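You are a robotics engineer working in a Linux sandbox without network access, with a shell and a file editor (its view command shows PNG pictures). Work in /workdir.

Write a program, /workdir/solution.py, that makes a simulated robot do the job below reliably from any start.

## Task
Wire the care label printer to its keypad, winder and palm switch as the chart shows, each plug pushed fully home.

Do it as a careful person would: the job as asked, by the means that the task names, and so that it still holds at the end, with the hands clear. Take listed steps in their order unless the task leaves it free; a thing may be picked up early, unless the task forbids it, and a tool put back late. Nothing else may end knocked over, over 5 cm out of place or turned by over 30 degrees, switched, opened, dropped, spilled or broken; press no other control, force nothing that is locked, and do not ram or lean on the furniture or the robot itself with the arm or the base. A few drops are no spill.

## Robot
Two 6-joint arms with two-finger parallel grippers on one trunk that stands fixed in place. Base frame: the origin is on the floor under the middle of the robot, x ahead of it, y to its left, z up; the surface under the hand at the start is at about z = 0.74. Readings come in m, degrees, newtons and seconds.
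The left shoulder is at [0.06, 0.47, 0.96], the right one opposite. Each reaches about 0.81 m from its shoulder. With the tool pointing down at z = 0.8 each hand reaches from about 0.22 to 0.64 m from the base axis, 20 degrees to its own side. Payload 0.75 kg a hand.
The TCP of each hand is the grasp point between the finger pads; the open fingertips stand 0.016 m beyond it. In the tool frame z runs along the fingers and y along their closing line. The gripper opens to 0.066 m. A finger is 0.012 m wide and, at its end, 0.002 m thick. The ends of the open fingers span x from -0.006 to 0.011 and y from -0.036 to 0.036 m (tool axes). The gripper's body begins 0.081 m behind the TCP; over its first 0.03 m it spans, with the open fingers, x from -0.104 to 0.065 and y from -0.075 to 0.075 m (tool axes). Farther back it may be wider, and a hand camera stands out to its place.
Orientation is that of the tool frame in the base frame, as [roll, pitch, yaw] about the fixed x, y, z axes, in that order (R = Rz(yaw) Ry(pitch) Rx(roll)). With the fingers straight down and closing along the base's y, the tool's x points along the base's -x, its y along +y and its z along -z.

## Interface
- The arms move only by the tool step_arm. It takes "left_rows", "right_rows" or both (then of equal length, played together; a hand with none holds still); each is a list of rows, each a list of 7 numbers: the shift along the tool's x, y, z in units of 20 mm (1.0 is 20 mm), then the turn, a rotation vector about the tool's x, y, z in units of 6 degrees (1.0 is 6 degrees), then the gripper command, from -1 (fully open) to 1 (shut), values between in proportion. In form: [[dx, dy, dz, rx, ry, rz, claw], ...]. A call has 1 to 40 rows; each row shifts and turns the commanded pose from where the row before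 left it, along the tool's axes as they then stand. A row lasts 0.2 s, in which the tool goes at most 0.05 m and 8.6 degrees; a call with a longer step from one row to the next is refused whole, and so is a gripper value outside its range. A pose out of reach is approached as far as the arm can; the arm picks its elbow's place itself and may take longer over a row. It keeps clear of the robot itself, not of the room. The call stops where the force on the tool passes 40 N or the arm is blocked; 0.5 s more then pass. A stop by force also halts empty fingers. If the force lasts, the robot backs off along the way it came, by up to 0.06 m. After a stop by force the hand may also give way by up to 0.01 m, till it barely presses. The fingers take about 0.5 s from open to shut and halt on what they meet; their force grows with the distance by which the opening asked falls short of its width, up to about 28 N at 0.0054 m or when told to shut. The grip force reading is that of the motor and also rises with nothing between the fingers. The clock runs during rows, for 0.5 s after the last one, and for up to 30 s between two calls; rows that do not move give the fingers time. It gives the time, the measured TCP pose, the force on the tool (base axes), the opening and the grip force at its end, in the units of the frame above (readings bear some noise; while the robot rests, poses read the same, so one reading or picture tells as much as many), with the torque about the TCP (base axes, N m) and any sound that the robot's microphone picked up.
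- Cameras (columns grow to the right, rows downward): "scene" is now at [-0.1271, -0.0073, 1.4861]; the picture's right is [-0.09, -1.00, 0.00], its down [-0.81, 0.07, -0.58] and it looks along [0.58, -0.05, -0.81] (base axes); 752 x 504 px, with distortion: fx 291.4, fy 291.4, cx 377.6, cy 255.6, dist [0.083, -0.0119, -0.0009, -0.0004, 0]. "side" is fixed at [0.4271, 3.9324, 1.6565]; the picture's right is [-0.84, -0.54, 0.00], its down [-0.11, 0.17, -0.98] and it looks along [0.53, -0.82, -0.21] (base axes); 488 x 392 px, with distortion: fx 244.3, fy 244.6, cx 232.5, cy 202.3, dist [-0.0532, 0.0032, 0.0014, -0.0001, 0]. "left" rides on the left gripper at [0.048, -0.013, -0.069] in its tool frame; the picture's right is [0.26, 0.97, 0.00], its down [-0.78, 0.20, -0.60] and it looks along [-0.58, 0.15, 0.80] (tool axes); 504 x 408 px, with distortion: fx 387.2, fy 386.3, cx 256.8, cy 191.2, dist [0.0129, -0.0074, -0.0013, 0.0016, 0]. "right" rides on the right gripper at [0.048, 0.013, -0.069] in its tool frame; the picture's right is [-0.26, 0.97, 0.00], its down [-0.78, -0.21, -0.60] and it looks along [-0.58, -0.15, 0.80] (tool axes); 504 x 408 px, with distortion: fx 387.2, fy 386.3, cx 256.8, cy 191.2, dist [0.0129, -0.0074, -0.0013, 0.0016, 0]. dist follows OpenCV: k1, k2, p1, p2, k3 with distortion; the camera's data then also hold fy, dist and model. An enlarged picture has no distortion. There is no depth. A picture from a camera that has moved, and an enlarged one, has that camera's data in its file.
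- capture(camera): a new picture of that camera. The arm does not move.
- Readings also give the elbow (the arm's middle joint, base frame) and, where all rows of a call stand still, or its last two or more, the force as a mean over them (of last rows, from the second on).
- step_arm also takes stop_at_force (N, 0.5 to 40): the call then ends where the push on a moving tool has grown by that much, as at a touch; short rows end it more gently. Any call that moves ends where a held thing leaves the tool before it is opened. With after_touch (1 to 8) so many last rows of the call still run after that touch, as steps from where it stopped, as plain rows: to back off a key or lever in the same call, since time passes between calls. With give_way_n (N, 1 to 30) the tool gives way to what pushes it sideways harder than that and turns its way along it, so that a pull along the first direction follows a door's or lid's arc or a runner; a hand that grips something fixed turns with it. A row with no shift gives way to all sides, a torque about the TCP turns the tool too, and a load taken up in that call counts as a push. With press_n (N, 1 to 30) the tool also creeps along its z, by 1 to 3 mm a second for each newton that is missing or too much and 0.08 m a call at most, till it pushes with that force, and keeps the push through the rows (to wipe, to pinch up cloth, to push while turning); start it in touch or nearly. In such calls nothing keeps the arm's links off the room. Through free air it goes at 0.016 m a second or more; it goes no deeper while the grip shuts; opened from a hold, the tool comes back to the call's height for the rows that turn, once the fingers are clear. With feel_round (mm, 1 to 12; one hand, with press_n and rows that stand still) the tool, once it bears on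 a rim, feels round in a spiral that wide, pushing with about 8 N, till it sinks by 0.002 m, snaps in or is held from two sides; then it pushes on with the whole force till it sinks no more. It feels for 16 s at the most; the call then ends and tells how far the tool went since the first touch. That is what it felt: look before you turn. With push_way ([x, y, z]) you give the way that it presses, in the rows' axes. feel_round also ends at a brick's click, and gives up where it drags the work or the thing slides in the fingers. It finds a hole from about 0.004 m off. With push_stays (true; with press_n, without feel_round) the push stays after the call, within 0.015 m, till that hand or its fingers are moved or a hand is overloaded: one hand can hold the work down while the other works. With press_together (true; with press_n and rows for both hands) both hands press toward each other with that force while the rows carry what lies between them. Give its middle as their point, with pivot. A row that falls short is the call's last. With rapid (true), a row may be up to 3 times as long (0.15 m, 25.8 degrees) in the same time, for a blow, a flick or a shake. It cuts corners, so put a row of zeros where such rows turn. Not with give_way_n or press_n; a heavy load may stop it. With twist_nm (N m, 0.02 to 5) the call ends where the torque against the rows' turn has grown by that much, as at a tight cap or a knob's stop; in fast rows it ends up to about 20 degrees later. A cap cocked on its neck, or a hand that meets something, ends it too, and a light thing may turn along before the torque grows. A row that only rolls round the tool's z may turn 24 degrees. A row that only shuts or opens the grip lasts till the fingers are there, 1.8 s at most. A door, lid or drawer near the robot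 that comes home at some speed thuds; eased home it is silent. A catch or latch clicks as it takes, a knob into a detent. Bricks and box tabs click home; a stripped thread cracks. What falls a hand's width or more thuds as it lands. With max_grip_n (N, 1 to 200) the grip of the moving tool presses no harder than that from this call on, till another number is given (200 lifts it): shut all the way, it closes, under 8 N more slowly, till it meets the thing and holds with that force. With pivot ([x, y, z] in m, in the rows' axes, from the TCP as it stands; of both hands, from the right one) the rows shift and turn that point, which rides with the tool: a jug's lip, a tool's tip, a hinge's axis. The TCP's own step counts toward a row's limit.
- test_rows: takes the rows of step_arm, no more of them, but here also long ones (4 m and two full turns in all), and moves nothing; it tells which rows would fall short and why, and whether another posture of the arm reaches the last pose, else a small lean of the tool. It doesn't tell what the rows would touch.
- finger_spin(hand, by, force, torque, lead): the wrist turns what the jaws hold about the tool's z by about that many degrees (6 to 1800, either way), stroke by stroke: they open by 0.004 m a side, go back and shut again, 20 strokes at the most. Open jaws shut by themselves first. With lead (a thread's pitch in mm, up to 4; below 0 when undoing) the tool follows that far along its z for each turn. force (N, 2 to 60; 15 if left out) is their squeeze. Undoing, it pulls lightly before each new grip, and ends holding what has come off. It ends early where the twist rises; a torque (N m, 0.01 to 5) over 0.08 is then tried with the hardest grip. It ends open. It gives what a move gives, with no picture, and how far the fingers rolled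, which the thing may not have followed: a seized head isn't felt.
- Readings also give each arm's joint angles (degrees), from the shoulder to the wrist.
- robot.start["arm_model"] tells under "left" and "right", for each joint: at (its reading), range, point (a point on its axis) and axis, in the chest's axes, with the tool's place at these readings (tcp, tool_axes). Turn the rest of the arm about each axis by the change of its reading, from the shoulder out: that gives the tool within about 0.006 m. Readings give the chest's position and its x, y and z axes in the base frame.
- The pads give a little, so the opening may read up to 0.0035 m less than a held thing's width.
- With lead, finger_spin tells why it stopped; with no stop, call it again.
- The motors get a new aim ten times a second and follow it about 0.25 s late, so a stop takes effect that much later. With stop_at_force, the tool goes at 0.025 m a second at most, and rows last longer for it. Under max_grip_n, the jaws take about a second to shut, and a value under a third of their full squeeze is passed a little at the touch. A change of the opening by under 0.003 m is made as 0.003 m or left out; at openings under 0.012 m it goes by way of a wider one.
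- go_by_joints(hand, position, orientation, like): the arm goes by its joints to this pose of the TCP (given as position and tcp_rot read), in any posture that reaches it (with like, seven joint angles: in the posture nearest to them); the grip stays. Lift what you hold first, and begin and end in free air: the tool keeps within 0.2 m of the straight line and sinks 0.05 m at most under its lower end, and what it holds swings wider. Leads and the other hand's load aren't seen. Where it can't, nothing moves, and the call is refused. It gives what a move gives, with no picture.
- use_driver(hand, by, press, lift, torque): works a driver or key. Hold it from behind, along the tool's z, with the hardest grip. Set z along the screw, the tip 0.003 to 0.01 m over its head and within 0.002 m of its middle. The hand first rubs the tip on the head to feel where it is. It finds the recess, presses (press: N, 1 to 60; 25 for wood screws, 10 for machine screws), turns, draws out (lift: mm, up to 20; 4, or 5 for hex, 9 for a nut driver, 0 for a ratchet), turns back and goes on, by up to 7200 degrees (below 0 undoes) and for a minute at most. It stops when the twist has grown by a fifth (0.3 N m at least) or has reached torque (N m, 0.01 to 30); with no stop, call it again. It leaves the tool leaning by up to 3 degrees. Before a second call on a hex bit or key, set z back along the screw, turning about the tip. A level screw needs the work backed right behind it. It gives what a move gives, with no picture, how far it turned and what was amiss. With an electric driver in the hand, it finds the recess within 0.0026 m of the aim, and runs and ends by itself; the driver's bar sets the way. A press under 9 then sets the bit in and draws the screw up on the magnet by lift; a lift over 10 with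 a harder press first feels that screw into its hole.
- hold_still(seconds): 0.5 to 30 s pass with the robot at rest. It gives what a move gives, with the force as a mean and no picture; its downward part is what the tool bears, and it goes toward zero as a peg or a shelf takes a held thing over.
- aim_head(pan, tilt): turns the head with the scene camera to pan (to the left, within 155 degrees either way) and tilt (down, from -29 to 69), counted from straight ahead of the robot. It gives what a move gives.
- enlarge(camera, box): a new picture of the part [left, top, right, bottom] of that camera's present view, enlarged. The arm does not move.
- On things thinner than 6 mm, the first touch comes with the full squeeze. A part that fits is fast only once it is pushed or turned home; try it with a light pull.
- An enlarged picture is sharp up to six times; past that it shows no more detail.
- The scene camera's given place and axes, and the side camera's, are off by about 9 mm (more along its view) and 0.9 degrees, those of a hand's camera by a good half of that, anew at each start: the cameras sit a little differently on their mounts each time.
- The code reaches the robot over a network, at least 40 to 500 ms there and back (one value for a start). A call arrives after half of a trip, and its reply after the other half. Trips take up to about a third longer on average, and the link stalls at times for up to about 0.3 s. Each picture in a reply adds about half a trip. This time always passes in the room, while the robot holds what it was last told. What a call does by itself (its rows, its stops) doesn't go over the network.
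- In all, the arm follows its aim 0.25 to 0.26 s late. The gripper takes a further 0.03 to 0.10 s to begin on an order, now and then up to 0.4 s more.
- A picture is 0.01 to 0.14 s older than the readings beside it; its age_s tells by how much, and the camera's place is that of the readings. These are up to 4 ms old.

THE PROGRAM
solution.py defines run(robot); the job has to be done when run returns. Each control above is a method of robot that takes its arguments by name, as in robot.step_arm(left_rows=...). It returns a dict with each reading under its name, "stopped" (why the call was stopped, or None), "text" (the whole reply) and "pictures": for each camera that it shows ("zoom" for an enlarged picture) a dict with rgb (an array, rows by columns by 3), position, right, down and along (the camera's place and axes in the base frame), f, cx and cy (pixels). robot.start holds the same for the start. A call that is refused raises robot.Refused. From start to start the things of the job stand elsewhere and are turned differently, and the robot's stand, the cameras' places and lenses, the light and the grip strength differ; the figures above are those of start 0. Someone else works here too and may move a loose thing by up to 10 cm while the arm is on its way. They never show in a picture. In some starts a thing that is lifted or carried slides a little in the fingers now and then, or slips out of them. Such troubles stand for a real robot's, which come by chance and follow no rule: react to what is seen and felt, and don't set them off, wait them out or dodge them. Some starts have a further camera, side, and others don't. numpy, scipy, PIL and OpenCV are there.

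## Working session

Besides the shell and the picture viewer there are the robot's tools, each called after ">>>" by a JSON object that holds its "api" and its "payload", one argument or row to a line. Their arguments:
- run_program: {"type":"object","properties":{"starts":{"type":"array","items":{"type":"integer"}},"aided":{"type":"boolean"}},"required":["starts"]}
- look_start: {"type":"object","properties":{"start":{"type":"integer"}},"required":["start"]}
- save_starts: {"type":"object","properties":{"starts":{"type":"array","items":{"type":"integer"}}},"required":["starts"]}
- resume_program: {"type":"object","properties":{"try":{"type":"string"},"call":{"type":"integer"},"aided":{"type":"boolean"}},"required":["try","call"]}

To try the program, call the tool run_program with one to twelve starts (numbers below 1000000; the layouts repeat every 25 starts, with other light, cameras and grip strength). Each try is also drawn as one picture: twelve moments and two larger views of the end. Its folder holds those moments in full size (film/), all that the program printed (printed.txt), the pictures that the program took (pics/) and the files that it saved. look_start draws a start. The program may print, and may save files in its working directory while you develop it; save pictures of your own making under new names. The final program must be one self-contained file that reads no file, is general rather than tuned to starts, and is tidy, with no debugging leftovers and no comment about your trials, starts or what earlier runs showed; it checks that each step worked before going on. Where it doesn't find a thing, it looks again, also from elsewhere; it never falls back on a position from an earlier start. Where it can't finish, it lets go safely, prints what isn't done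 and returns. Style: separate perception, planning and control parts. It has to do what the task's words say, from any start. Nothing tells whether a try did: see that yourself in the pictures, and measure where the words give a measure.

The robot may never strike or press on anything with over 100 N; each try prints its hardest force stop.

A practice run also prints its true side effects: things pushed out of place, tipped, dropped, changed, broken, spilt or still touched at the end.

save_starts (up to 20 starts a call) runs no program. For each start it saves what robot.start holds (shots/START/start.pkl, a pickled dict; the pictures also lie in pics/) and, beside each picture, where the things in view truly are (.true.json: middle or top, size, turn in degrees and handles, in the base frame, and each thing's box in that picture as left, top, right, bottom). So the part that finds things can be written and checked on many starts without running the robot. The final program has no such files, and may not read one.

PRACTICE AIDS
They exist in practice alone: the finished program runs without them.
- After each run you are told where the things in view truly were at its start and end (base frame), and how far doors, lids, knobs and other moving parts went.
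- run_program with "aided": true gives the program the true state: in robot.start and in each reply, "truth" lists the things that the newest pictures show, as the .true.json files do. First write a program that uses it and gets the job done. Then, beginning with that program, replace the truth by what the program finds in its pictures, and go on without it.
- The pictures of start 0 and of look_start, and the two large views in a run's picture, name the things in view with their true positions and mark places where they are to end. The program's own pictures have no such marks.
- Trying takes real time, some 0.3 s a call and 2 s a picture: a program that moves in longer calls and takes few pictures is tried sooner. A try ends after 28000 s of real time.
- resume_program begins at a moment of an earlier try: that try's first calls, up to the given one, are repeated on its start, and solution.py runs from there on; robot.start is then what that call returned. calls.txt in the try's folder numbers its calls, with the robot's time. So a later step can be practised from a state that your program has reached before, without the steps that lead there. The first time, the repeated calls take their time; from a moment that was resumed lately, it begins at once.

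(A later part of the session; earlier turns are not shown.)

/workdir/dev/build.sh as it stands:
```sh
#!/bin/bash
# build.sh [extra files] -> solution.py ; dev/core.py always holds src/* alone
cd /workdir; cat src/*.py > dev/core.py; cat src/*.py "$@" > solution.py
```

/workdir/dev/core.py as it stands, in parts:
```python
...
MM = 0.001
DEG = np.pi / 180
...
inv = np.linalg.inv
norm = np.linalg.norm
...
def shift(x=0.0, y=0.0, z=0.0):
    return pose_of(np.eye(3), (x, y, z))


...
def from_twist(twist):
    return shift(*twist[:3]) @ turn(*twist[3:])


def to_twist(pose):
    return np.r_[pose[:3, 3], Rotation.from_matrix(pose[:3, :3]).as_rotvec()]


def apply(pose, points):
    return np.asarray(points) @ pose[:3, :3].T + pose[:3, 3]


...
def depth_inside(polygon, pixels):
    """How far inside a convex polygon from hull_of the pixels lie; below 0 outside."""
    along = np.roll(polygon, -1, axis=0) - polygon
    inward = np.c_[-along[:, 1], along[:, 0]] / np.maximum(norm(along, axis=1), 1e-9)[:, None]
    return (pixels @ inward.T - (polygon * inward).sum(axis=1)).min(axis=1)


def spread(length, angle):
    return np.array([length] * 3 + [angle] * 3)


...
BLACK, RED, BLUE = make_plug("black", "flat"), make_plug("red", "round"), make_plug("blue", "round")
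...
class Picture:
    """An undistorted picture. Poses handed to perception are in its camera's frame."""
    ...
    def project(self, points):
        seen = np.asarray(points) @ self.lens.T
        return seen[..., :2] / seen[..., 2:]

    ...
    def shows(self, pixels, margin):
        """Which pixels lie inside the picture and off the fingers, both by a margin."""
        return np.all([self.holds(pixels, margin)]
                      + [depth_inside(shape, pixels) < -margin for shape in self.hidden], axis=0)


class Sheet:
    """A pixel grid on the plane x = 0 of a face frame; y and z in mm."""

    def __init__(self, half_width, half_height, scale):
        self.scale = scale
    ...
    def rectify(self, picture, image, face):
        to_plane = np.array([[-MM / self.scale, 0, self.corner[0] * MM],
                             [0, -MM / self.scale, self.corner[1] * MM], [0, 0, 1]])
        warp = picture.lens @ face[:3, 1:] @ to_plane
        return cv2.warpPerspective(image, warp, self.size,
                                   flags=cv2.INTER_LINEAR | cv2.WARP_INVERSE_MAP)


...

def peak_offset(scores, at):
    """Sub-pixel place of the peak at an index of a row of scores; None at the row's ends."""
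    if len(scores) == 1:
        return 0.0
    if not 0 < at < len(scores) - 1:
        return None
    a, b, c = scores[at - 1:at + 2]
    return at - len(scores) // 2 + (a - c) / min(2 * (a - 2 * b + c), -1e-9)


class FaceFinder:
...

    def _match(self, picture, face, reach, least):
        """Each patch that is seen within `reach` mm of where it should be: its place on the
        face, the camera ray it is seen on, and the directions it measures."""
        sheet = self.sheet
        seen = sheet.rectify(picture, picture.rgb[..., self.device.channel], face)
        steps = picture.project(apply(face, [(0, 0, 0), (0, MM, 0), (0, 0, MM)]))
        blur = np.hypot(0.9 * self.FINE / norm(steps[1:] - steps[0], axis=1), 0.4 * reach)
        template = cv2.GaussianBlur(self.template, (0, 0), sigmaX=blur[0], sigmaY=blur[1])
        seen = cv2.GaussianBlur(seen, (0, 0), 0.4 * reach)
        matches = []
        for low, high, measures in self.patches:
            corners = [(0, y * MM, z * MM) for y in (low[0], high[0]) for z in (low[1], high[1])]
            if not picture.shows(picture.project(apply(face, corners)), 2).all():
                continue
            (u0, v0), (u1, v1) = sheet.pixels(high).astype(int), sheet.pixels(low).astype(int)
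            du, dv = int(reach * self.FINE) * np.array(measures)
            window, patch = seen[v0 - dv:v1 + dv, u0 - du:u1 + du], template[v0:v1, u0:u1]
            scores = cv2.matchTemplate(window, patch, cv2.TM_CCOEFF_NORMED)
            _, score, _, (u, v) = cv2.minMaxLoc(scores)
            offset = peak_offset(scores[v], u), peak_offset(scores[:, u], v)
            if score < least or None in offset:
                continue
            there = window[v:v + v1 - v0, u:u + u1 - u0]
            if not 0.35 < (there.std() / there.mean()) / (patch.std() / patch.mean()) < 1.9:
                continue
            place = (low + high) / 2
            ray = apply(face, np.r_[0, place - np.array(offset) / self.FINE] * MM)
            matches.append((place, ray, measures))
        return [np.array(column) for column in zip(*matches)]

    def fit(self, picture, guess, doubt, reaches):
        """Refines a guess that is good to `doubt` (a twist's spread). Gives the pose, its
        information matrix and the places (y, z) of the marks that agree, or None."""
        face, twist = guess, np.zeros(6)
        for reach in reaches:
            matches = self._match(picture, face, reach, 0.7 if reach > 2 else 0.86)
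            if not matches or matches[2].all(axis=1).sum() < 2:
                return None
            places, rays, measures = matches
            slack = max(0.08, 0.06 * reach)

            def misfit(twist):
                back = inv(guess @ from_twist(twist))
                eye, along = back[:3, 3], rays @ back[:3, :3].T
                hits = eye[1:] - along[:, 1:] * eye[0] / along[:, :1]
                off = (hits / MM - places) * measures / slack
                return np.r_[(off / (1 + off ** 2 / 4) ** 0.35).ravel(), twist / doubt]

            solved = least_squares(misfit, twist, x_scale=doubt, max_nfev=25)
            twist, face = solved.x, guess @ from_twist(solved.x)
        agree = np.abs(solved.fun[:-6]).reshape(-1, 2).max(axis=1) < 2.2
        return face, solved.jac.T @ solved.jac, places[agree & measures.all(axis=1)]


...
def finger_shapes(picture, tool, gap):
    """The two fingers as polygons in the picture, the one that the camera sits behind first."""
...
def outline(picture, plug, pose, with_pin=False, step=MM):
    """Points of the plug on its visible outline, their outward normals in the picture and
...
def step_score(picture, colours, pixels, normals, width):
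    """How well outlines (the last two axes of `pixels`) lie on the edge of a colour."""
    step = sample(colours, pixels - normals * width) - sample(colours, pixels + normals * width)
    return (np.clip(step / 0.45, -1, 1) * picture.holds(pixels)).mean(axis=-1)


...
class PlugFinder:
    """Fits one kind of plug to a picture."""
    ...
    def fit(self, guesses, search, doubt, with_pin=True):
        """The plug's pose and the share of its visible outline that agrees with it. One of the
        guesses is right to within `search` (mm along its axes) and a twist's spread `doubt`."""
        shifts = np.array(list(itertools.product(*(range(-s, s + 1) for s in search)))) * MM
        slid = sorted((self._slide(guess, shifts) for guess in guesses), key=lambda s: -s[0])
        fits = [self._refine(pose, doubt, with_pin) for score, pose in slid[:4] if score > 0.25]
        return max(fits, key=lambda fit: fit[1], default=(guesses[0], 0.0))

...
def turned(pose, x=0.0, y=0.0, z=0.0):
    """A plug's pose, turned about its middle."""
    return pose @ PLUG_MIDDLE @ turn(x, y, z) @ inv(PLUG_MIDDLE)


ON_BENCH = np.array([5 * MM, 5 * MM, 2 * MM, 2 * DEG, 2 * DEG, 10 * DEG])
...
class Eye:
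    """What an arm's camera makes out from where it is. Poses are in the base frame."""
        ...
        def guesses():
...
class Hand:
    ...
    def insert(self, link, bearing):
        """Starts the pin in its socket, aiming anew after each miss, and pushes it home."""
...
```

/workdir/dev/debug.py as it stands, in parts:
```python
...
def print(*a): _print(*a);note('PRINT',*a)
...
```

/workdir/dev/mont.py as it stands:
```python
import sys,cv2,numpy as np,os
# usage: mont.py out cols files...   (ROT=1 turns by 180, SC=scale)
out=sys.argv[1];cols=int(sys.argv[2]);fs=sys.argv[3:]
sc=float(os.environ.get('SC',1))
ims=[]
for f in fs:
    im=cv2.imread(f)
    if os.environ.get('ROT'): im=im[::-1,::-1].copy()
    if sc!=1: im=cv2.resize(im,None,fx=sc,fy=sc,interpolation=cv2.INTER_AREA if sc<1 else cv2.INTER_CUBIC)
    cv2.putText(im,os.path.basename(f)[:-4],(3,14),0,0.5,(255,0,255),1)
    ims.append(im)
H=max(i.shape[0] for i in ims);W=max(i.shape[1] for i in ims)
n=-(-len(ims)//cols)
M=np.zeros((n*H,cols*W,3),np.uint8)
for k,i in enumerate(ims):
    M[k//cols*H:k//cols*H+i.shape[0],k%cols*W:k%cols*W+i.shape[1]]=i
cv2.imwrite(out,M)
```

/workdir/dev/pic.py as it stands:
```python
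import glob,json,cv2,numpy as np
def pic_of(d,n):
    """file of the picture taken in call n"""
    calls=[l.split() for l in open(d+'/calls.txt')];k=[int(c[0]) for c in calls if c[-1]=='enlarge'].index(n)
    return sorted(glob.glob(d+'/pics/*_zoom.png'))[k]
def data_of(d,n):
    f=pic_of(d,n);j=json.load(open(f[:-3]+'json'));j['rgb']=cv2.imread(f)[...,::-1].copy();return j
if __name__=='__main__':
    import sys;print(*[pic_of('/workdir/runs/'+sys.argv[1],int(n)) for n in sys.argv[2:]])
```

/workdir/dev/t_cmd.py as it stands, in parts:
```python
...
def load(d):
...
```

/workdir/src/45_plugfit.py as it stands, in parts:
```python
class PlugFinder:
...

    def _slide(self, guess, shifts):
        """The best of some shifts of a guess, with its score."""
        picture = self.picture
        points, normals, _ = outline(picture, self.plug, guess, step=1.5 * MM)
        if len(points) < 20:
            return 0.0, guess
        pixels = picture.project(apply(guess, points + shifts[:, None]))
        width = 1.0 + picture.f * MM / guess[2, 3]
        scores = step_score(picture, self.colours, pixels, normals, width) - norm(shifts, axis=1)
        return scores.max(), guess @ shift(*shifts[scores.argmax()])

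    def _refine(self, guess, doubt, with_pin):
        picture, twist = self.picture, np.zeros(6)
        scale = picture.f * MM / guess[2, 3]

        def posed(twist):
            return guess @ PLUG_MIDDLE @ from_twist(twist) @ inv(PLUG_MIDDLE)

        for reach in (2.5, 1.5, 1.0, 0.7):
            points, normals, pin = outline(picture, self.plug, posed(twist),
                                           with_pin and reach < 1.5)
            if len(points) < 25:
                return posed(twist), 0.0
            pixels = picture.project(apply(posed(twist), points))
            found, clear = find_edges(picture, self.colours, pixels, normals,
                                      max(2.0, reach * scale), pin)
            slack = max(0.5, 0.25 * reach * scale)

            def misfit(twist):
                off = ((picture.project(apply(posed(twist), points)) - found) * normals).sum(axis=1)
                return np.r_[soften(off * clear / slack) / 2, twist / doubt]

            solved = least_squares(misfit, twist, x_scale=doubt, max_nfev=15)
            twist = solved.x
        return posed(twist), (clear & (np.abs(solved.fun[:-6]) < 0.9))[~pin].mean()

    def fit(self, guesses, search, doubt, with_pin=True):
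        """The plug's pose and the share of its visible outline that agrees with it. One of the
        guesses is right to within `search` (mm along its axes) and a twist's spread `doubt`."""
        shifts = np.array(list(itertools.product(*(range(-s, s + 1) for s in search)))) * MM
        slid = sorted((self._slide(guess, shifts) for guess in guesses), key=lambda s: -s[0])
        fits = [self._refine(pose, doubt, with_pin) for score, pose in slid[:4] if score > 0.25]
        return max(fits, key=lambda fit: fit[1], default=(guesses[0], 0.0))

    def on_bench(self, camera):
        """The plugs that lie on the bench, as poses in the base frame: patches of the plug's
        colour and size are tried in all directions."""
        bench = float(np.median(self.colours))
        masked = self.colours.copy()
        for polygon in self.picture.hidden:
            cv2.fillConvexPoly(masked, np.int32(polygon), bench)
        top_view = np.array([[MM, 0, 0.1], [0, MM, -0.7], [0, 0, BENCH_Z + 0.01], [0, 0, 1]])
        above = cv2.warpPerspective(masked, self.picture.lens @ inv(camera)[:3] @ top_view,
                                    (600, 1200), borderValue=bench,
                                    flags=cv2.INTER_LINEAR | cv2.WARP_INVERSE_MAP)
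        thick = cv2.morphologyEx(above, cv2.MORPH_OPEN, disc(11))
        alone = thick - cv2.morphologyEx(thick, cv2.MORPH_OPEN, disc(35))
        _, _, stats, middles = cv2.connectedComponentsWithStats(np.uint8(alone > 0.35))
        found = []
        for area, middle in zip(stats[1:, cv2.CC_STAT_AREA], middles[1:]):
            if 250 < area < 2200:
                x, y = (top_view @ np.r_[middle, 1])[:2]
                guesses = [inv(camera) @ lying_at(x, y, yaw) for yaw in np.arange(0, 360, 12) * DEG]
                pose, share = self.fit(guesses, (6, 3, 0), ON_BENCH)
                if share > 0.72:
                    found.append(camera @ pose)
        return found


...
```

View /workdir/v/a.png

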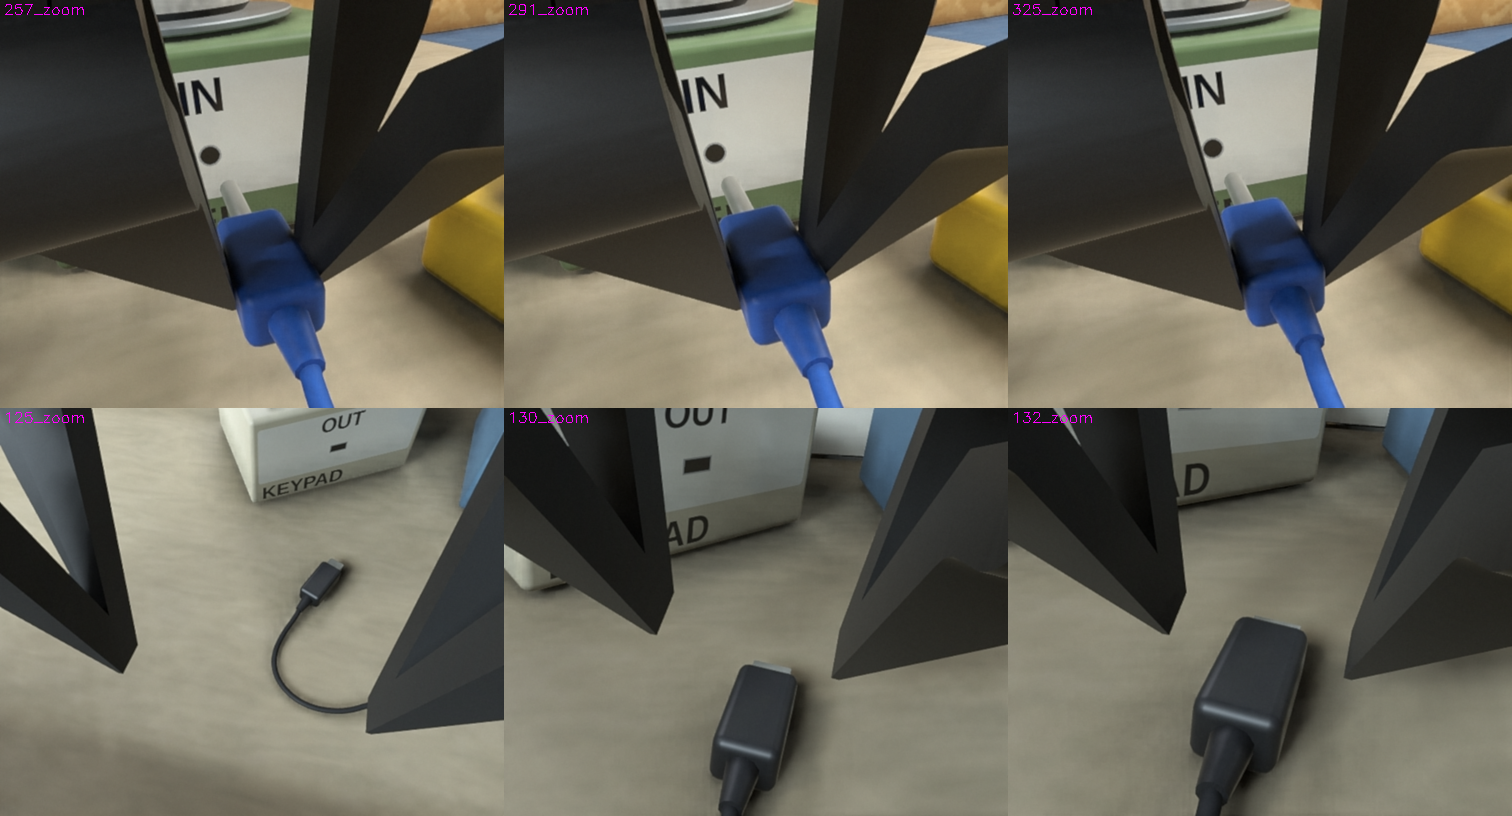

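```bash
cd /workdir && ROT=1 SC=0.5 python dev/mont.py v/a.png 3 runs/029_start13/dbg/{106,108,123,140}.jpg runs/029_start10/dbg/0{7,8}*.jpg; sed -n '/^52 /,/^91 /p' runs/029_start10/log.txt; sed -n '/^384 /,/^407 /p' runs/029_start8/log.txt; sed -n '/^471 /,/^514 /p' runs/029_start8/log.txt
```

```text
52 100.5 plug 0.0 [ 0.  0.  0. -0. -0.  0.]
52 100.5 plug 0.2 [ 3.8 -2.  -1.  -3.8 -0.1 -6.9]
52 100.5 inspect black plug in DATA of the printer None
55 106.4 found 1.0 [311.1 -77.4 747.2  -0.5   0.2 -32.3]
57 110.2 found 1.0 [311.  -77.3 748.4  -1.5   0.1 -31.9]
60 119.4 found 1.0 [419.9  76.1 748.5  -1.    0.4 -32.7]
65 133.2 plug 0.96 [-0.7  0.3  0.5 -1.  -0.4  0.4]
67 135.8 plug 0.87 [ 0.7 -0.4  0.5 -1.8 -1.4 -0.1]
71 140.9 plug 0.99 [-0.9  0.2  0.7 -1.1 -0.6  0. ]
73 143.9 plug 0.95 [-0.2 -1.3  0.1  0.7 -0.2 -0.2]
76 150.2 plug 1.0 [-0.3 -0.2 -1.  -0.7 -8.4 -1.1]
78 152.7 face printer 2 4 [-0.7 -0.1 -0.  -0.3  0.1 -0.4]
79 152.7 plug 0.99 [ 0.2 -0.  -0.   1.  -1.1  0.2]
87 171.1 PRINT black plug in DATA of the printer: the plug has shifted in the fingers
90 175.4 face printer 3 11 [ 0.3 -0.  -0.   0.1  0.2 -0. ]
91 175.4 plug 0.0 [-0.  0. -0. -0. -0. -0.]
384 574.5 plug 0.0 [ 0.  0. -0.  0. -0. -0.]
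384 574.5 plug 0.0 [-0.  0.  0. -0.  0.  0.]
384 574.5 inspect blue plug in IN of the winder None
387 578.8 found 1.0 [ 336.3 -345.6  747.3    0.1   -1.2  -52.4]
390 585.2 plug 0.83 [-0.5 -0.7  3.2 -0.9 -3.   0.4]
392 587.1 plug 0.95 [-3.6  0.8  5.8  1.4  0.3 -1.2]
395 589.6 plug 0.86 [ 0.4  0.2  5.8  2.8 -2.1  0.4]
397 591.5 plug 1.0 [-0.2  0.5  0.   0.1 -0.1 -0. ]
403 601.8 PRINT blue plug in IN of the winder: the plug has shifted in the fingers
406 606.4 face winder 3 8 [ 0.1  0.3  0.3 -0.1 -0.1 -0. ]
407 606.4 plug 0.0 [-0. -0.  0.  0.  0. -0.]
471 696.9 plug 0.0 [ 0.  0.  0. -0. -0.  0.]
471 696.9 plug 0.0 [-0.  0.  0. -0.  0.  0.]
471 696.9 inspect blue plug in IN of the winder None
474 701.1 found 1.0 [ 341.4 -341.1  747.5   -0.1   -1.1  -49.2]
477 707.3 plug 0.95 [ 1.  -1.2  1.8 -1.  -2.3  0.6]
479 709.4 plug 0.96 [-4.   1.4  5.8  2.6 -2.1 -1.2]
482 712.1 plug 0.9 [ 0.1 -0.3  5.5  3.  -2.4 -0.1]
484 714.0 plug 1.0 [ 0.3  1.4  0.1  0.3 -0.6  0.9]
490 723.8 PRINT blue plug in IN of the winder: the plug has shifted in the fingers
493 728.5 face winder 3 8 [ 0.2  0.   0.1 -0.1 -0.   0. ]
494 728.5 plug 0.0 [-0.  0. -0.  0.  0. -0.]
494 728.5 plug 0.0 [ 0. -0.  0. -0.  0. -0.]
494 728.5 inspect blue plug in IN of the winder None
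497 732.7 found 1.0 [ 341.7 -341.8  747.3    0.2   -1.5  -48.6]
500 738.9 plug 0.85 [-0.4 -0.7  3.1 -1.1 -3.5  0.3]
502 740.8 plug 0.98 [-2.6  0.9  5.8  3.2 -2.8 -0.8]
506 744.3 plug 0.87 [-0.1  0.1  5.9  2.9 -2.8 -0.1]
508 746.2 plug 1.0 [-0.1 -0.3  0.1  0.1  0.7  0.4]
514 756.2 PRINT blue plug in IN of the winder: the plug has shifted in the fingers[ WARN:0@0.069] global loadsave.cpp:275 findDecoder imread_('runs/029_start10/dbg/08*.jpg'): can't open/read file: check file path/integrity
Traceback (most recent call last):
  File "/workdir/dev/mont.py", line 8, in <module>
    if os.environ.get('ROT'): im=im[::-1,::-1].copy()
                                 ~~^^^^^^^^^^^
TypeError: 'NoneType' object is not subscriptable
```

View /workdir/v/a.png

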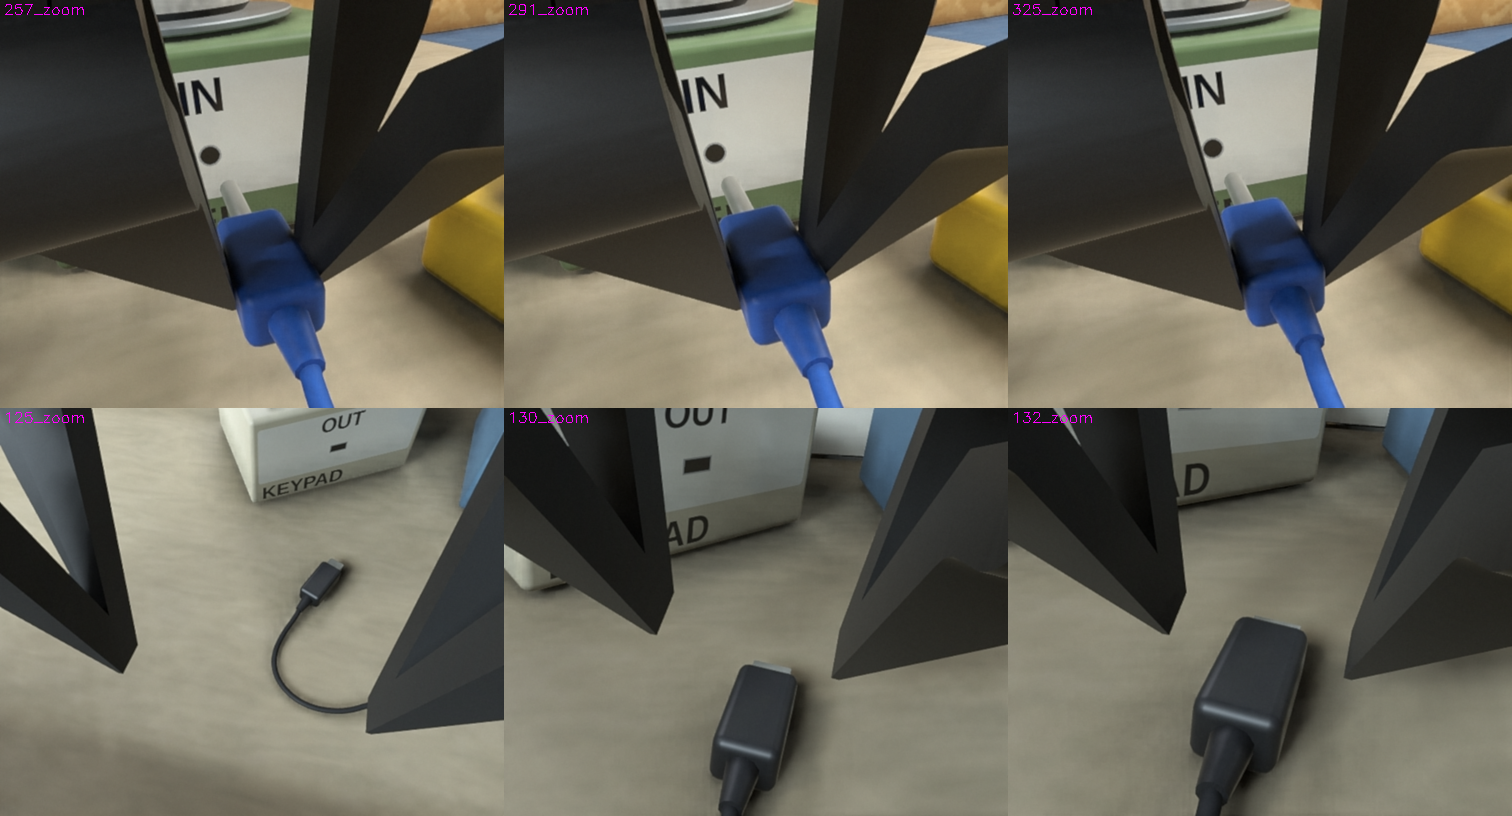

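```bash
cd /workdir && ROT=1 SC=0.5 python dev/mont.py v/a.png 3 runs/029_start13/dbg/{106,108,123}.jpg runs/029_start8/dbg/{392,395,397}.jpg  runs/029_start10/dbg/0{73,76,79}.jpg
```

```text
(no output)
```

View /workdir/v/a.png

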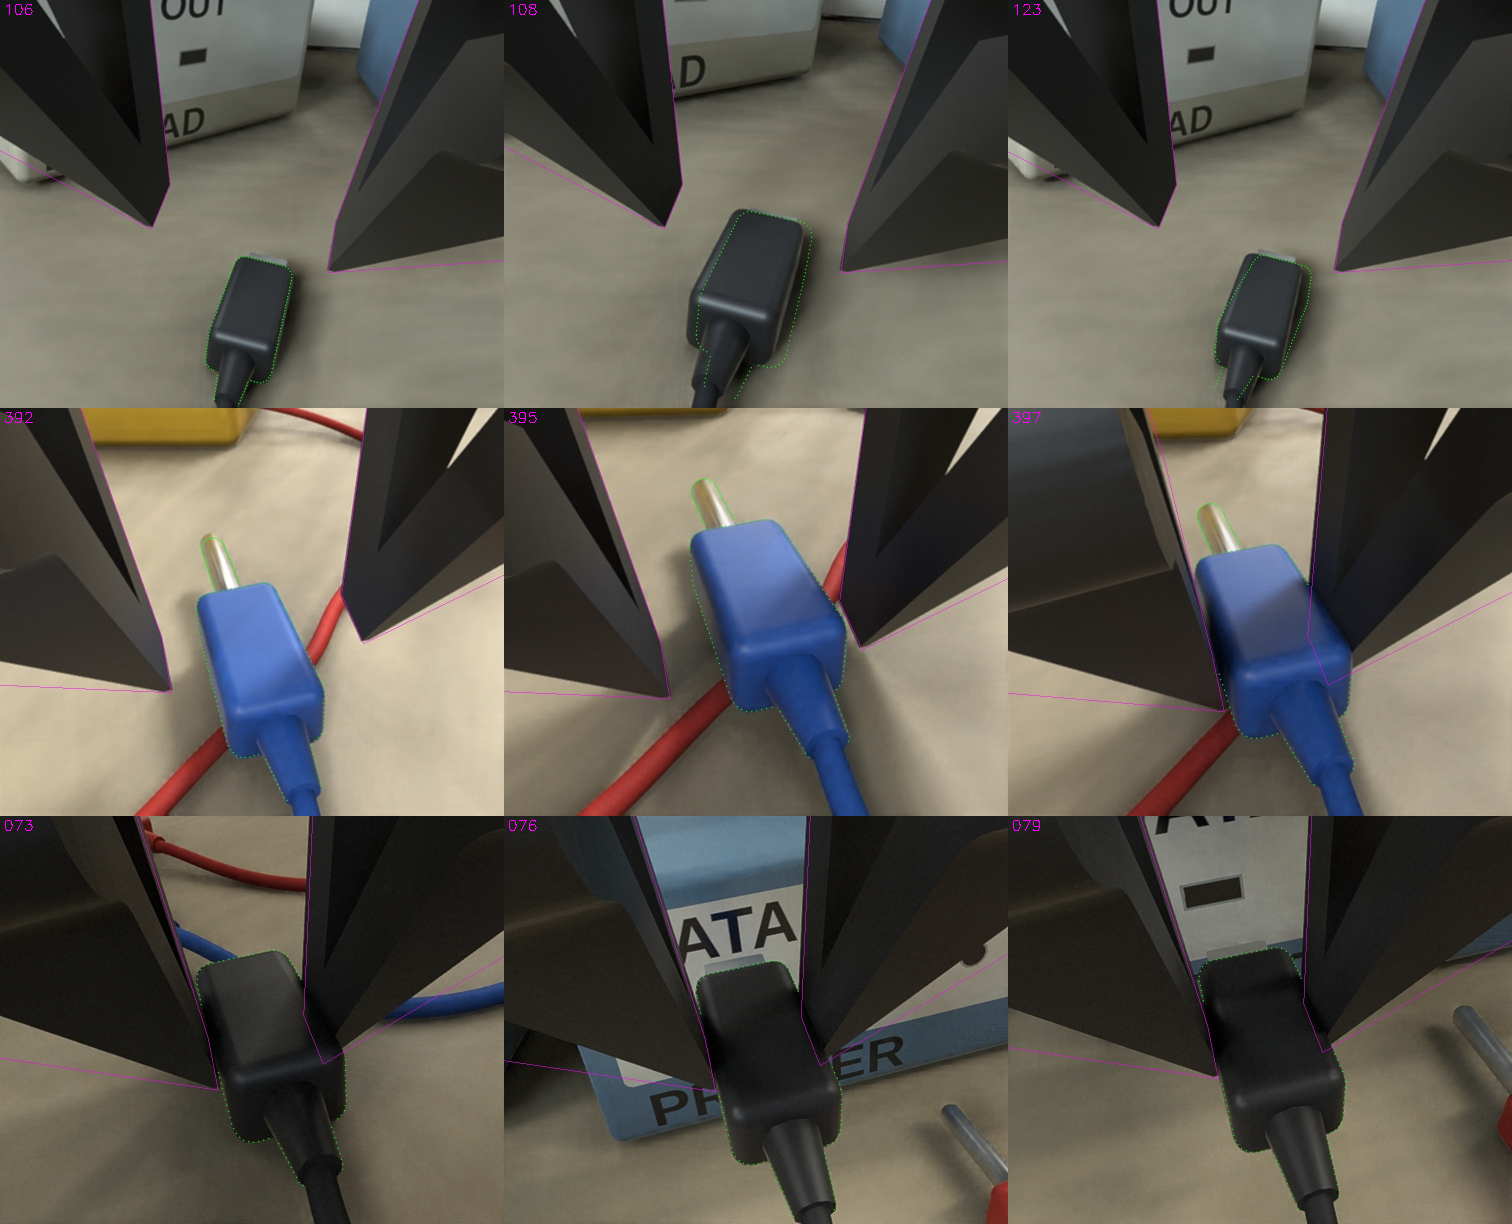

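```bash
cd /workdir && cat dev/t_face2.py dev/t_insp.py; python - <<'E'
import re
p='src/30_faces.py';s=open(p).read()
old=s[s.index('    def _match(self'):s.index('    def fit(self')]
new='''    def _match(self, picture, face, reach, least):
        """Each patch that is seen within `reach` mm of where it should be: its place on the
        face, the camera ray it is seen on, and the directions it measures."""
        sheet = self.sheet
        seen = sheet.rectify(picture, picture.rgb[..., self.device.channel], face)
        shown = np.float32(sheet.rectify(picture, picture.open_view(2), face) > 0.99)
        steps = picture.project(apply(face, [(0, 0, 0), (0, MM, 0), (0, 0, MM)]))
        blur = np.hypot(0.9 * self.FINE / norm(steps[1:] - steps[0], axis=1), 0.4 * reach)
        template = cv2.GaussianBlur(self.template, (0, 0), sigmaX=blur[0], sigmaY=blur[1])
        seen, weight = (cv2.GaussianBlur(a, (0, 0), 0.4 * reach) for a in (seen * shown, shown))
        seen = seen / np.maximum(weight, 1e-3)
        matches = []
        for low, high, measures in self.patches:
            (u0, v0), (u1, v1) = sheet.pixels(high).astype(int), sheet.pixels(low).astype(int)
            if shown[v0:v1, u0:u1].mean() < 0.7:
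                continue
            du, dv = int(reach * self.FINE) * np.array(measures)
            window = np.s_[v0 - dv:v1 + dv, u0 - du:u1 + du]
            scores, contrast = correlate(seen[window], shown[window], template[v0:v1, u0:u1])
            _, score, _, (u, v) = cv2.minMaxLoc(scores)
            offset = peak_offset(scores[v], u), peak_offset(scores[:, u], v)
            if score < least or None in offset or not 0.35 < contrast[v, u] < 1.9:
                continue
            place = (low + high) / 2
            ray = apply(face, np.r_[0, place - np.array(offset) / self.FINE] * MM)
            matches.append((place, ray, measures))
        return [np.array(column) for column in zip(*matches)]

'''
s=s.replace(old,new)
s=s.replace('''def peak_offset(scores, at):''','''def correlate(image, shown, patch):
    """For each place of a patch in an image, over the pixels that are shown: how alike the two
    are, and the image's contrast as a share of the patch's."""
    def total(a, b):
        return np.float64(cv2.matchTemplate(a, b, cv2.TM_CCORR))

    image, patch, ones = image / 255, patch / 255, np.ones_like(patch)
    count = np.maximum(total(shown, ones), 1)
    means = total(image * shown, ones) / count, total(shown, patch) / count
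    squares = total(image ** 2 * shown, ones) / count, total(shown, patch ** 2) / count
    spreads = [np.sqrt(np.maximum(s - m ** 2, 1e-6)) for s, m in zip(squares, means)]
    common = total(image * shown, patch) / count - means[0] * means[1]
    alike = np.where(count > 0.6 * patch.size, common / (spreads[0] * spreads[1]), 0)
    return alike, spreads[0] * means[1] / np.maximum(spreads[1] * means[0], 1e-9)


def peak_offset(scores, at):''')
s=s.replace('''                      + [depth_inside(shape, pixels) < -margin for shape in self.hidden], axis=0)
''','''                      + [depth_inside(shape, pixels) < -margin for shape in self.hidden], axis=0)

    def open_view(self, margin):
        """An image that is 1 where the picture shows the room by a margin, and else 0."""
        pixels = np.indices(self.size).T.reshape(-1, 2)
        return np.float32(self.shows(pixels, margin)).reshape(self.size[::-1])
''')
open(p,'w').write(s)
E
cp dev/core.py dev/core_old.py; dev/build.sh dev/debug.py
```

```text
import pickle,sys,glob;sys.path.insert(0,'dev')
from core import *
from pic import *
np.set_printoptions(precision=1, suppress=True, linewidth=220,floatmode='fixed',sign=' ')
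PL={p.colour:p for p in (BLACK,RED,BLUE)};R=[]
for d in sorted(sum([glob.glob(f'runs/{a}*') for a in sys.argv[1:]],[])):
  seen=set()
  for s in pickle.load(open(d+'/shots.pkl','rb')):
    if s['tag']!='plug' or s['held'] or s['gap']<.05 or s['share']<.5 or s['n'] in seen: continue
    seen.add(s['n']);w=s['camera']@s['pose'];pl=PL[s['colour']]
    if w[2,3]<.76: continue
    l=min([l for l in itertools.chain(*CHART) if l.device.name in s['faces']],key=lambda l:norm((s['faces'][l.device.name]@l.device.socket(l.label))[:3,3]-w[:3,3]))
    g=inv(s['camera'])@s['faces'][l.device.name];P=Picture(data_of(d,s['n']-1));P.hidden=finger_shapes(P,s['fingers'],s['gap'])
    Z=Picture(s);Z.hidden=finger_shapes(Z,s['fingers'],s['gap'])
    fit=Eye.FINDERS[l.device].fit(P,g,spread(.01,5*DEG),(6,3,1.2,.8))
    if not fit: print(d,s['n'],'none');continue
    so=fit[0]@l.device.socket(l.label)
    pose,sh=PlugFinder(Z,pl).fit([so@shift(-pl.pin_length/2)],(int(pl.pin_length*500)+2,1,0),IN_SOCKET,False)
    v=to_twist(inv(so)@pose)/spread(MM,DEG);R.append((l.label,v,sh))
    if abs(v[0]-.3)>.7 or sh<.8: print(d[5:],s['n'],l.label,len(fit[2]),to_twist(inv(g)@fit[0])/spread(MM,DEG),v,round(sh,2))
for k in sorted({r[0] for r in R}): V=np.array([np.r_[r[1],r[2]*10] for r in R if r[0]==k]);print(k,len(V),np.median(V,0),V.std(0))
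import pickle,sys,cv2,numpy as np,glob,time
sys.path.insert(0,'dev')
from core import *
np.set_printoptions(precision=1, suppress=True, linewidth=220)
PL={p.colour:p for p in (BLACK,RED,BLUE)}
NAME={'keypad':'label keypad','winder':'label winder','printer':'care label printer'}
for d in sorted(sum([glob.glob(f'runs/{a}*') for a in sys.argv[1:]],[])):
  for s in pickle.load(open(d+'/shots.pkl','rb')):
    if s['tag']!='plug' or s['held'] or s['gap']<.05 or s['share']<.7: continue
    w=s['camera']@s['pose'];pl=PL[s['colour']]
    if w[2,3]<.76: continue
    l=min([l for l in itertools.chain(*CHART) if l.device.name in s['faces']],key=lambda l:norm((s['faces'][l.device.name]@l.device.socket(l.label))[:3,3]-w[:3,3]))
    so=s['faces'][l.device.name]@l.device.socket(l.label)
    D=[t for t in s['truth'] if t['name']==NAME[l.device.name]];P=[t for t in s['truth'] if t['name']==pl.colour+' plug' and norm(np.array(t['centre'])-so[:3,3])<.05]
    tr=''
    if D and P:
        f=level((*D[0]['centre'][:2],.785),np.radians(D[0]['yaw']+90))@shift(-.06)@l.device.socket(l.label)
        tr=(apply(inv(f),P[0]['centre'])/MM+((46-pl.pin_length/MM)/2,0,0)),P[0]['tilt']
    print(d[9:],s['n'],l.label,to_twist(inv(so)@w)/spread(MM,DEG),round(s['share'],2),tr)
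```

```bash
cd /workdir && cat > dev/t_glimpse.py <<'E'
import pickle,sys,glob,time;sys.path.insert(0,'dev')
import core,core_old
from core import *
from pic import *
from multiprocessing import Pool
np.set_printoptions(precision=1, suppress=True, linewidth=220,floatmode='fixed',sign=' ')
def one(d):
  out=[];shots={s['n']:s for s in pickle.load(open(d+'/shots.pkl','rb'))};rng=np.random.default_rng(1)
  for l in open(d+'/log.txt'):
    w=l.split()
    if len(w)>4 and w[2]=='face' and w[4]=='2' and int(w[0])+1 in shots:
        n=int(w[0]);s=shots[n+1];res=[]
        g=inv(s['camera'])@s['faces'][w[3]];gp=g@from_twist(rng.normal(size=6)*spread(.8*MM,.15*DEG))
        for m in (core_old,core):
            dev={'keypad':m.KEYPAD,'winder':m.WINDER,'printer':m.PRINTER}[w[3]]
            P=m.Picture(data_of(d,n));P.hidden=m.finger_shapes(P,s['fingers'],s['gap']+MM)
            t=time.time();fit=m.Eye.FINDERS[dev].fit(P,gp,spread(4*MM,.7*DEG),(3,1.2,.8));t=time.time()-t
            y=min([k[2] for k in dev.sockets],key=lambda y:norm((g@shift(0,y*MM))[:3,3]-s['pose'][:3,3]))
            res.append((0,np.full(3,np.nan),t) if not fit else (len(fit[2]),(inv(g@shift(0,y*MM))@fit[0]@shift(0,y*MM))[:3,3]/MM,t))
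        out.append((d[5:],n,w[3],res))
  return out
R=sum(Pool(6).map(one,sorted(sum([glob.glob(f'runs/{a}*') for a in sys.argv[1:]],[]))),[])
for r in R:
    if r[3][1][0]<2 or np.abs(r[3][1][1]).max()>1: print(*r[:3],*[(a,b) for a,b,c in r[3]])
for k in (0,1):
  for dev in ('keypad','printer','winder'):
    V=np.array([np.r_[r[3][k][0],r[3][k][1],r[3][k][2]] for r in R if r[2]==dev]);print(k,dev,len(V),(V[:,0]<2).sum(),np.nanmean(V,0),np.nanstd(V,0))
E
nproc; OMP_NUM_THREADS=1 python dev/t_glimpse.py 028 029
```

```text
2
028_start10 261 winder (2, array([-0.4,  0.1,  0.2])) (3, array([ 1.5, -0.1, -0.3]))
029_start8 286 winder (0, array([ nan,  nan,  nan])) (0, array([ nan,  nan,  nan]))
0 keypad 25 4 [ 2.2 -0.1  0.0  0.0  0.1] [ 1.1  0.2  0.0  0.1  0.0]
0 printer 71 5 [ 3.6 -0.0 -0.0 -0.0  0.1] [ 1.4  0.3  0.1  0.1  0.0]
0 winder 27 8 [ 2.0  0.0 -0.0 -0.0  0.1] [ 1.3  0.2  0.0  0.1  0.0]
1 keypad 25 0 [ 3.1 -0.1 -0.0  0.0  0.5] [ 0.5  0.2  0.1  0.1  0.1]
1 printer 71 0 [ 4.5  0.0 -0.0 -0.0  0.6] [ 0.8  0.2  0.1  0.1  0.1]
1 winder 27 1 [ 2.8  0.2  0.0  0.0  0.4] [ 0.7  0.3  0.1  0.1  0.1]
```

```bash
cd /workdir && python - <<'E'
p='src/30_faces.py';s=open(p).read()
s=s.replace('''        pixels = np.indices(self.size).T.reshape(-1, 2)
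        return np.float32(self.shows(pixels, margin)).reshape(self.size[::-1])
''','''        image = np.ones(self.size[::-1], np.float32)
        for shape in self.hidden:
            cv2.fillConvexPoly(image, np.int32(shape.round()), 0)
        return cv2.erode(image, np.ones((2 * margin + 1,) * 2), borderValue=0)
''')
open(p,'w').write(s)
E
dev/build.sh dev/debug.py; sed -i 's/Pool(6)/Pool(2)/' dev/t_glimpse.py;  OMP_NUM_THREADS=1 python dev/t_glimpse.py 026 028 029; python dev/t_face2.py 028 029 | tail -20
cat > dev/t_bench.py <<'E'
import pickle,sys,glob,time;sys.path.insert(0,'dev')
from core import *
from multiprocessing import Pool
np.set_printoptions(precision=1, suppress=True, linewidth=220,floatmode='fixed',sign=' ')
PL={p.colour:p for p in (BLACK,RED,BLUE)}
def one(d):
  out=[];rng=np.random.default_rng(1)
  for s in pickle.load(open(d+'/shots.pkl','rb')):
    w=s['camera']@s['pose']
    if s['tag']!='plug' or s['held'] or s['gap']>.05 or w[2,3]>.76 or s['colour'] not in sys.argv[1]: continue
    Z=Picture(s);Z.hidden=finger_shapes(Z,s['fingers'],s['gap']);F=PlugFinder(Z,PL[s['colour']]);r=[]
    for k in range(2):
        g=turned(s['pose'],*rng.normal(size=3)*(1,1,4)*DEG)@shift(*rng.normal(size=3)*(2,2,1)*MM)
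        t=time.time();p,sh=F.fit([turned(g,z=y*DEG) for y in (0,-12,12)],(10,10,0),ON_BENCH);t=time.time()-t
        r.append(sh);out.append((d[5:],s['n'],round(s['share'],2),round(sh,2),to_twist(inv(s['pose'])@p)/spread(MM,DEG),t))
  return out
R=sum(Pool(2).map(one,sorted(sum([glob.glob(f'runs/{a}*') for a in sys.argv[2:]],[]))),[])
for r in R:
    if r[3]<.75: print(*r[:5])
S=np.array([r[3] for r in R]);print(len(R),S.mean().round(3)*100,[(S<t).sum() for t in (.6,.7,.8,.9)],np.mean([r[5] for r in R]),np.std([r[4] for r in R if r[2]>.85],0))
E
OMP_NUM_THREADS=1 python dev/t_bench.py black 019 026 028 029
```

```text
026_start7 231 winder (0, array([ nan,  nan,  nan])) (0, array([ nan,  nan,  nan]))
026_start7 234 winder (0, array([ nan,  nan,  nan])) (0, array([ nan,  nan,  nan]))
028_start10 261 winder (2, array([-0.4,  0.1,  0.2])) (3, array([ 1.5, -0.1, -0.3]))
029_start8 286 winder (0, array([ nan,  nan,  nan])) (0, array([ nan,  nan,  nan]))
0 keypad 39 6 [ 2.3 -0.0  0.0 -0.0  0.0] [ 1.1  0.3  0.0  0.1  0.0]
0 printer 114 6 [ 3.5 -0.0  0.0 -0.0  0.0] [ 1.3  0.3  0.1  0.1  0.0]
0 winder 39 12 [ 1.9 -0.0 -0.0  0.0  0.0] [ 1.3  0.2  0.0  0.1  0.0]
1 keypad 39 0 [ 3.2 -0.0  0.0  0.0  0.1] [ 0.6  0.2  0.1  0.1  0.0]
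1 printer 114 0 [ 4.4 -0.0 -0.0 -0.0  0.1] [ 1.0  0.2  0.1  0.1  0.0]
1 winder 39 3 [ 2.7  0.1  0.0  0.0  0.1] [ 0.9  0.3  0.1  0.1  0.0]
028_start13 189 WINDER 7 [-0.2  0.0  0.1 -0.1 -0.1  0.1] [ 0.6 -0.2 -0.1 -1.7 -0.3  0.2] 0.75
028_start14 127 OUT 5 [ 0.2  0.1 -0.2 -0.1  0.2  0.0] [-0.4  0.1  0.6 -2.0 -0.9 -0.2] 0.94
029_start0 96 DATA 7 [ 0.0 -0.0  0.0  0.0  0.0  0.0] [ 0.2 -0.6 -0.2 -2.9 -0.5 -0.6] 0.76
029_start0 146 OUT 6 [-0.0 -0.0  0.0 -0.0 -0.0  0.0] [ 1.1  0.5 -0.4  2.1 -0.1  0.4] 0.79
029_start0 307 DATA 7 [ 0.1  0.0 -0.0 -0.0  0.1  0.0] [-0.0 -0.3  0.0 -1.2 -0.5 -0.3] 0.77
029_start13 278 IN 5 [ 0.5 -0.0 -0.4  0.1  0.4  0.1] [-0.5  0.3  0.8  0.2 -0.9 -0.1] 0.98
029_start13 387 WINDER 7 [-0.0  0.0  0.0 -0.0 -0.1 -0.0] [ 0.9 -0.4 -0.4 -5.3 -0.1 -0.5] 0.8
029_start13 392 IN 5 [ 0.5 -0.0 -0.3  0.1  0.4  0.1] [-0.5  0.3  0.8  0.4 -0.9 -0.1] 0.99
029_start3 138 DATA 8 [ 0.0 -0.0 -0.0 -0.0  0.1 -0.0] [-0.9 -0.3  0.2 -1.2 -1.1 -0.5] 0.81
029_start3 315 DATA 8 [ 0.0  0.0 -0.0 -0.0  0.1 -0.1] [-0.1 -0.8 -0.0 -4.5 -0.9 -0.5] 0.73
029_start8 519 OUT 5 [ 0.5  0.1 -0.5  0.1  0.4  0.1] [ 0.6  0.7 -0.1  2.1 -0.6  0.4] 0.75
029_start8 525 DATA 9 [-0.0  0.0 -0.0  0.0  0.1 -0.0] [-0.6 -0.1  0.2  0.2 -0.8 -0.2] 0.86
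029_start9 110 DATA 7 [ 0.0 -0.0 -0.0  0.0  0.0  0.0] [-1.2 -0.8 -0.1 -5.9 -0.8 -1.5] 0.79
029_start9 155 OUT 5 [ 0.2  0.1 -0.2  0.0  0.2  0.0] [-0.7 -0.1  0.7 -1.5 -1.0 -0.2] 0.93
029_start9 318 DATA 9 [-0.0  0.0 -0.0  0.0  0.1 -0.0] [-0.6  0.0  0.1  0.4 -1.4 -1.5] 0.98
DATA 17 [-0.0 -0.3  0.2 -0.7 -0.6 -0.3  8.6] [ 0.5  0.3  0.2  2.3  0.4  0.6  0.7]
IN 15 [-0.2  0.1  0.8  2.1 -0.6 -0.0  9.9] [ 0.3  0.1  0.2  0.9  0.4  0.2  0.1]
OUT 15 [ 0.2  0.3  0.2 -1.1 -0.3 -0.1  9.0] [ 0.5  0.3  0.3  1.4  0.4  0.3  0.6]
SWITCH 13 [ 0.4  0.2  0.3  1.6  0.2  0.1  9.8] [ 0.2  0.1  0.1  0.8  0.2  0.2  0.1]
WINDER 18 [ 0.4  0.3  0.2  1.0  0.2  0.1  9.6] [ 0.2  0.2  0.2  1.9  0.2  0.2  0.7]
029_start13 108 0.53 0.55 [-3.6 -1.7  1.8  0.6  2.3 -5.3]
029_start13 123 0.5 0.63 [-3.9 -0.4  2.7 -1.3  1.8  2.1]
029_start13 338 0.96 0.49 [-4.0 -3.8  3.0 -2.8  2.0 -5.7]
286 96.5 [np.int64(2), np.int64(3), np.int64(4), np.int64(34)] 0.08878689295762068 [ 0.4  0.3  0.3  0.6  0.6  0.4]
```

```bash
cd /workdir && python - <<'E'
p='src/45_plugfit.py';s=open(p).read()
old=s[s.index('    def _slide('):s.index('    def _refine(')]
new='''    def _slide(self, guess, shifts):
        """The three best of some shifts of a guess, well apart and each with its score: the
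        edge of a shadow may score higher than that of the plug."""
        picture = self.picture
        points, normals, _ = outline(picture, self.plug, guess, step=1.5 * MM)
        if len(points) < 20:
            return []
        pixels = picture.project(apply(guess, points + shifts[:, None]))
        width = 1.0 + picture.f * MM / guess[2, 3]
        scores = step_score(picture, self.colours, pixels, normals, width) - norm(shifts, axis=1)
        best = []
        for _ in range(3):
            at = shifts[scores.argmax()]
            best.append((scores.max(), guess @ shift(*at)))
            scores[norm((shifts - at) * (0.5, 1, 1), axis=1) < 1.9 * MM] = 0
        return best

'''
s=s.replace(old,new)
old=s[s.index('        slid = sorted('):s.index('    def on_bench(')]
new='''        slid = sorted((one for guess in guesses for one in self._slide(guess, shifts)),
                      key=lambda one: -one[0])
        best = guesses[0], 0.0
        for score, pose in slid[:9]:
            if score > 0.25 and best[1] < 0.95:
                best = max(best, self._refine(pose, doubt, with_pin), key=lambda fit: fit[1])
        return best

'''
s=s.replace(old,new)
open(p,'w').write(s)
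E
dev/build.sh dev/debug.py; OMP_NUM_THREADS=1 python dev/t_bench.py black 019 026 028 029;  python dev/t_face2.py 028 029 | tail -20
```

```text
286 97.1 [np.int64(0), np.int64(0), np.int64(0), np.int64(25)] 0.11428967055740889 [ 0.2  0.1  0.2  0.5  0.6  0.1]
028_start10 172 OUT 6 [-0.1 -0.0  0.1  0.0 -0.0  0.0] [-0.8  0.2  0.5 -0.3 -1.0  0.2] 0.9
028_start11 176 DATA 8 [ 0.0 -0.0 -0.0 -0.0  0.0  0.0] [ 0.8 -0.4 -0.2 -2.0 -0.3 -0.4] 0.78
028_start14 127 OUT 5 [ 0.2  0.1 -0.2 -0.1  0.2  0.0] [-0.4  0.1  0.6 -2.0 -0.9 -0.2] 0.94
029_start0 307 DATA 7 [ 0.1  0.0 -0.0 -0.0  0.1  0.0] [ 0.3 -1.0 -0.5 -6.3  0.0 -1.3] 0.8
029_start13 278 IN 5 [ 0.5 -0.0 -0.4  0.1  0.4  0.1] [-0.5  0.3  0.8  0.2 -0.9 -0.1] 0.98
029_start13 387 WINDER 7 [-0.0  0.0  0.0 -0.0 -0.1 -0.0] [ 0.9 -0.4 -0.4 -5.3 -0.1 -0.5] 0.8
029_start13 392 IN 5 [ 0.5 -0.0 -0.3  0.1  0.4  0.1] [-0.5  0.3  0.8  0.4 -0.9 -0.1] 0.99
029_start3 138 DATA 8 [ 0.0 -0.0 -0.0 -0.0  0.1 -0.0] [-0.9 -0.3  0.2 -1.2 -1.0 -0.5] 0.82
029_start3 315 DATA 8 [ 0.0  0.0 -0.0 -0.0  0.1 -0.1] [-0.3 -0.5  0.2 -2.6 -0.9 -0.1] 0.76
029_start8 519 OUT 5 [ 0.5  0.1 -0.5  0.1  0.4  0.1] [ 0.3  0.4  0.2  0.8 -0.4  0.1] 0.79
029_start8 525 DATA 9 [-0.0  0.0 -0.0  0.0  0.1 -0.0] [-0.6 -0.1  0.2  0.2 -0.8 -0.2] 0.86
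029_start9 110 DATA 7 [ 0.0 -0.0 -0.0  0.0  0.0  0.0] [-1.4 -0.3  0.3  1.4 -1.6 -0.7] 0.94
029_start9 155 OUT 5 [ 0.2  0.1 -0.2  0.0  0.2  0.0] [-0.8 -0.1  0.7 -1.4 -0.9 -0.2] 0.94
029_start9 318 DATA 9 [-0.0  0.0 -0.0  0.0  0.1 -0.0] [-0.6  0.0  0.1  0.4 -1.4 -1.5] 0.98
029_start9 324 OUT 5 [ 0.2 -0.0 -0.1  0.0  0.1  0.0] [-0.5 -0.2  0.7 -1.4 -0.9 -0.2] 0.94
DATA 17 [-0.2 -0.2  0.2 -0.3 -0.6 -0.2  8.8] [ 0.6  0.3  0.2  2.2  0.5  0.6  0.6]
IN 15 [-0.2  0.1  0.8  2.1 -0.6 -0.0  9.9] [ 0.3  0.1  0.2  0.9  0.4  0.2  0.1]
OUT 15 [ 0.0  0.2  0.4 -1.4 -0.1 -0.2  9.3] [ 0.5  0.2  0.3  0.8  0.4  0.2  0.4]
SWITCH 13 [ 0.4  0.2  0.3  1.6  0.2  0.1  9.8] [ 0.2  0.1  0.1  0.8  0.2  0.2  0.1]
WINDER 18 [ 0.4  0.3  0.2  1.0  0.2  0.1  9.6] [ 0.2  0.2  0.2  1.8  0.2  0.2  0.5]
```

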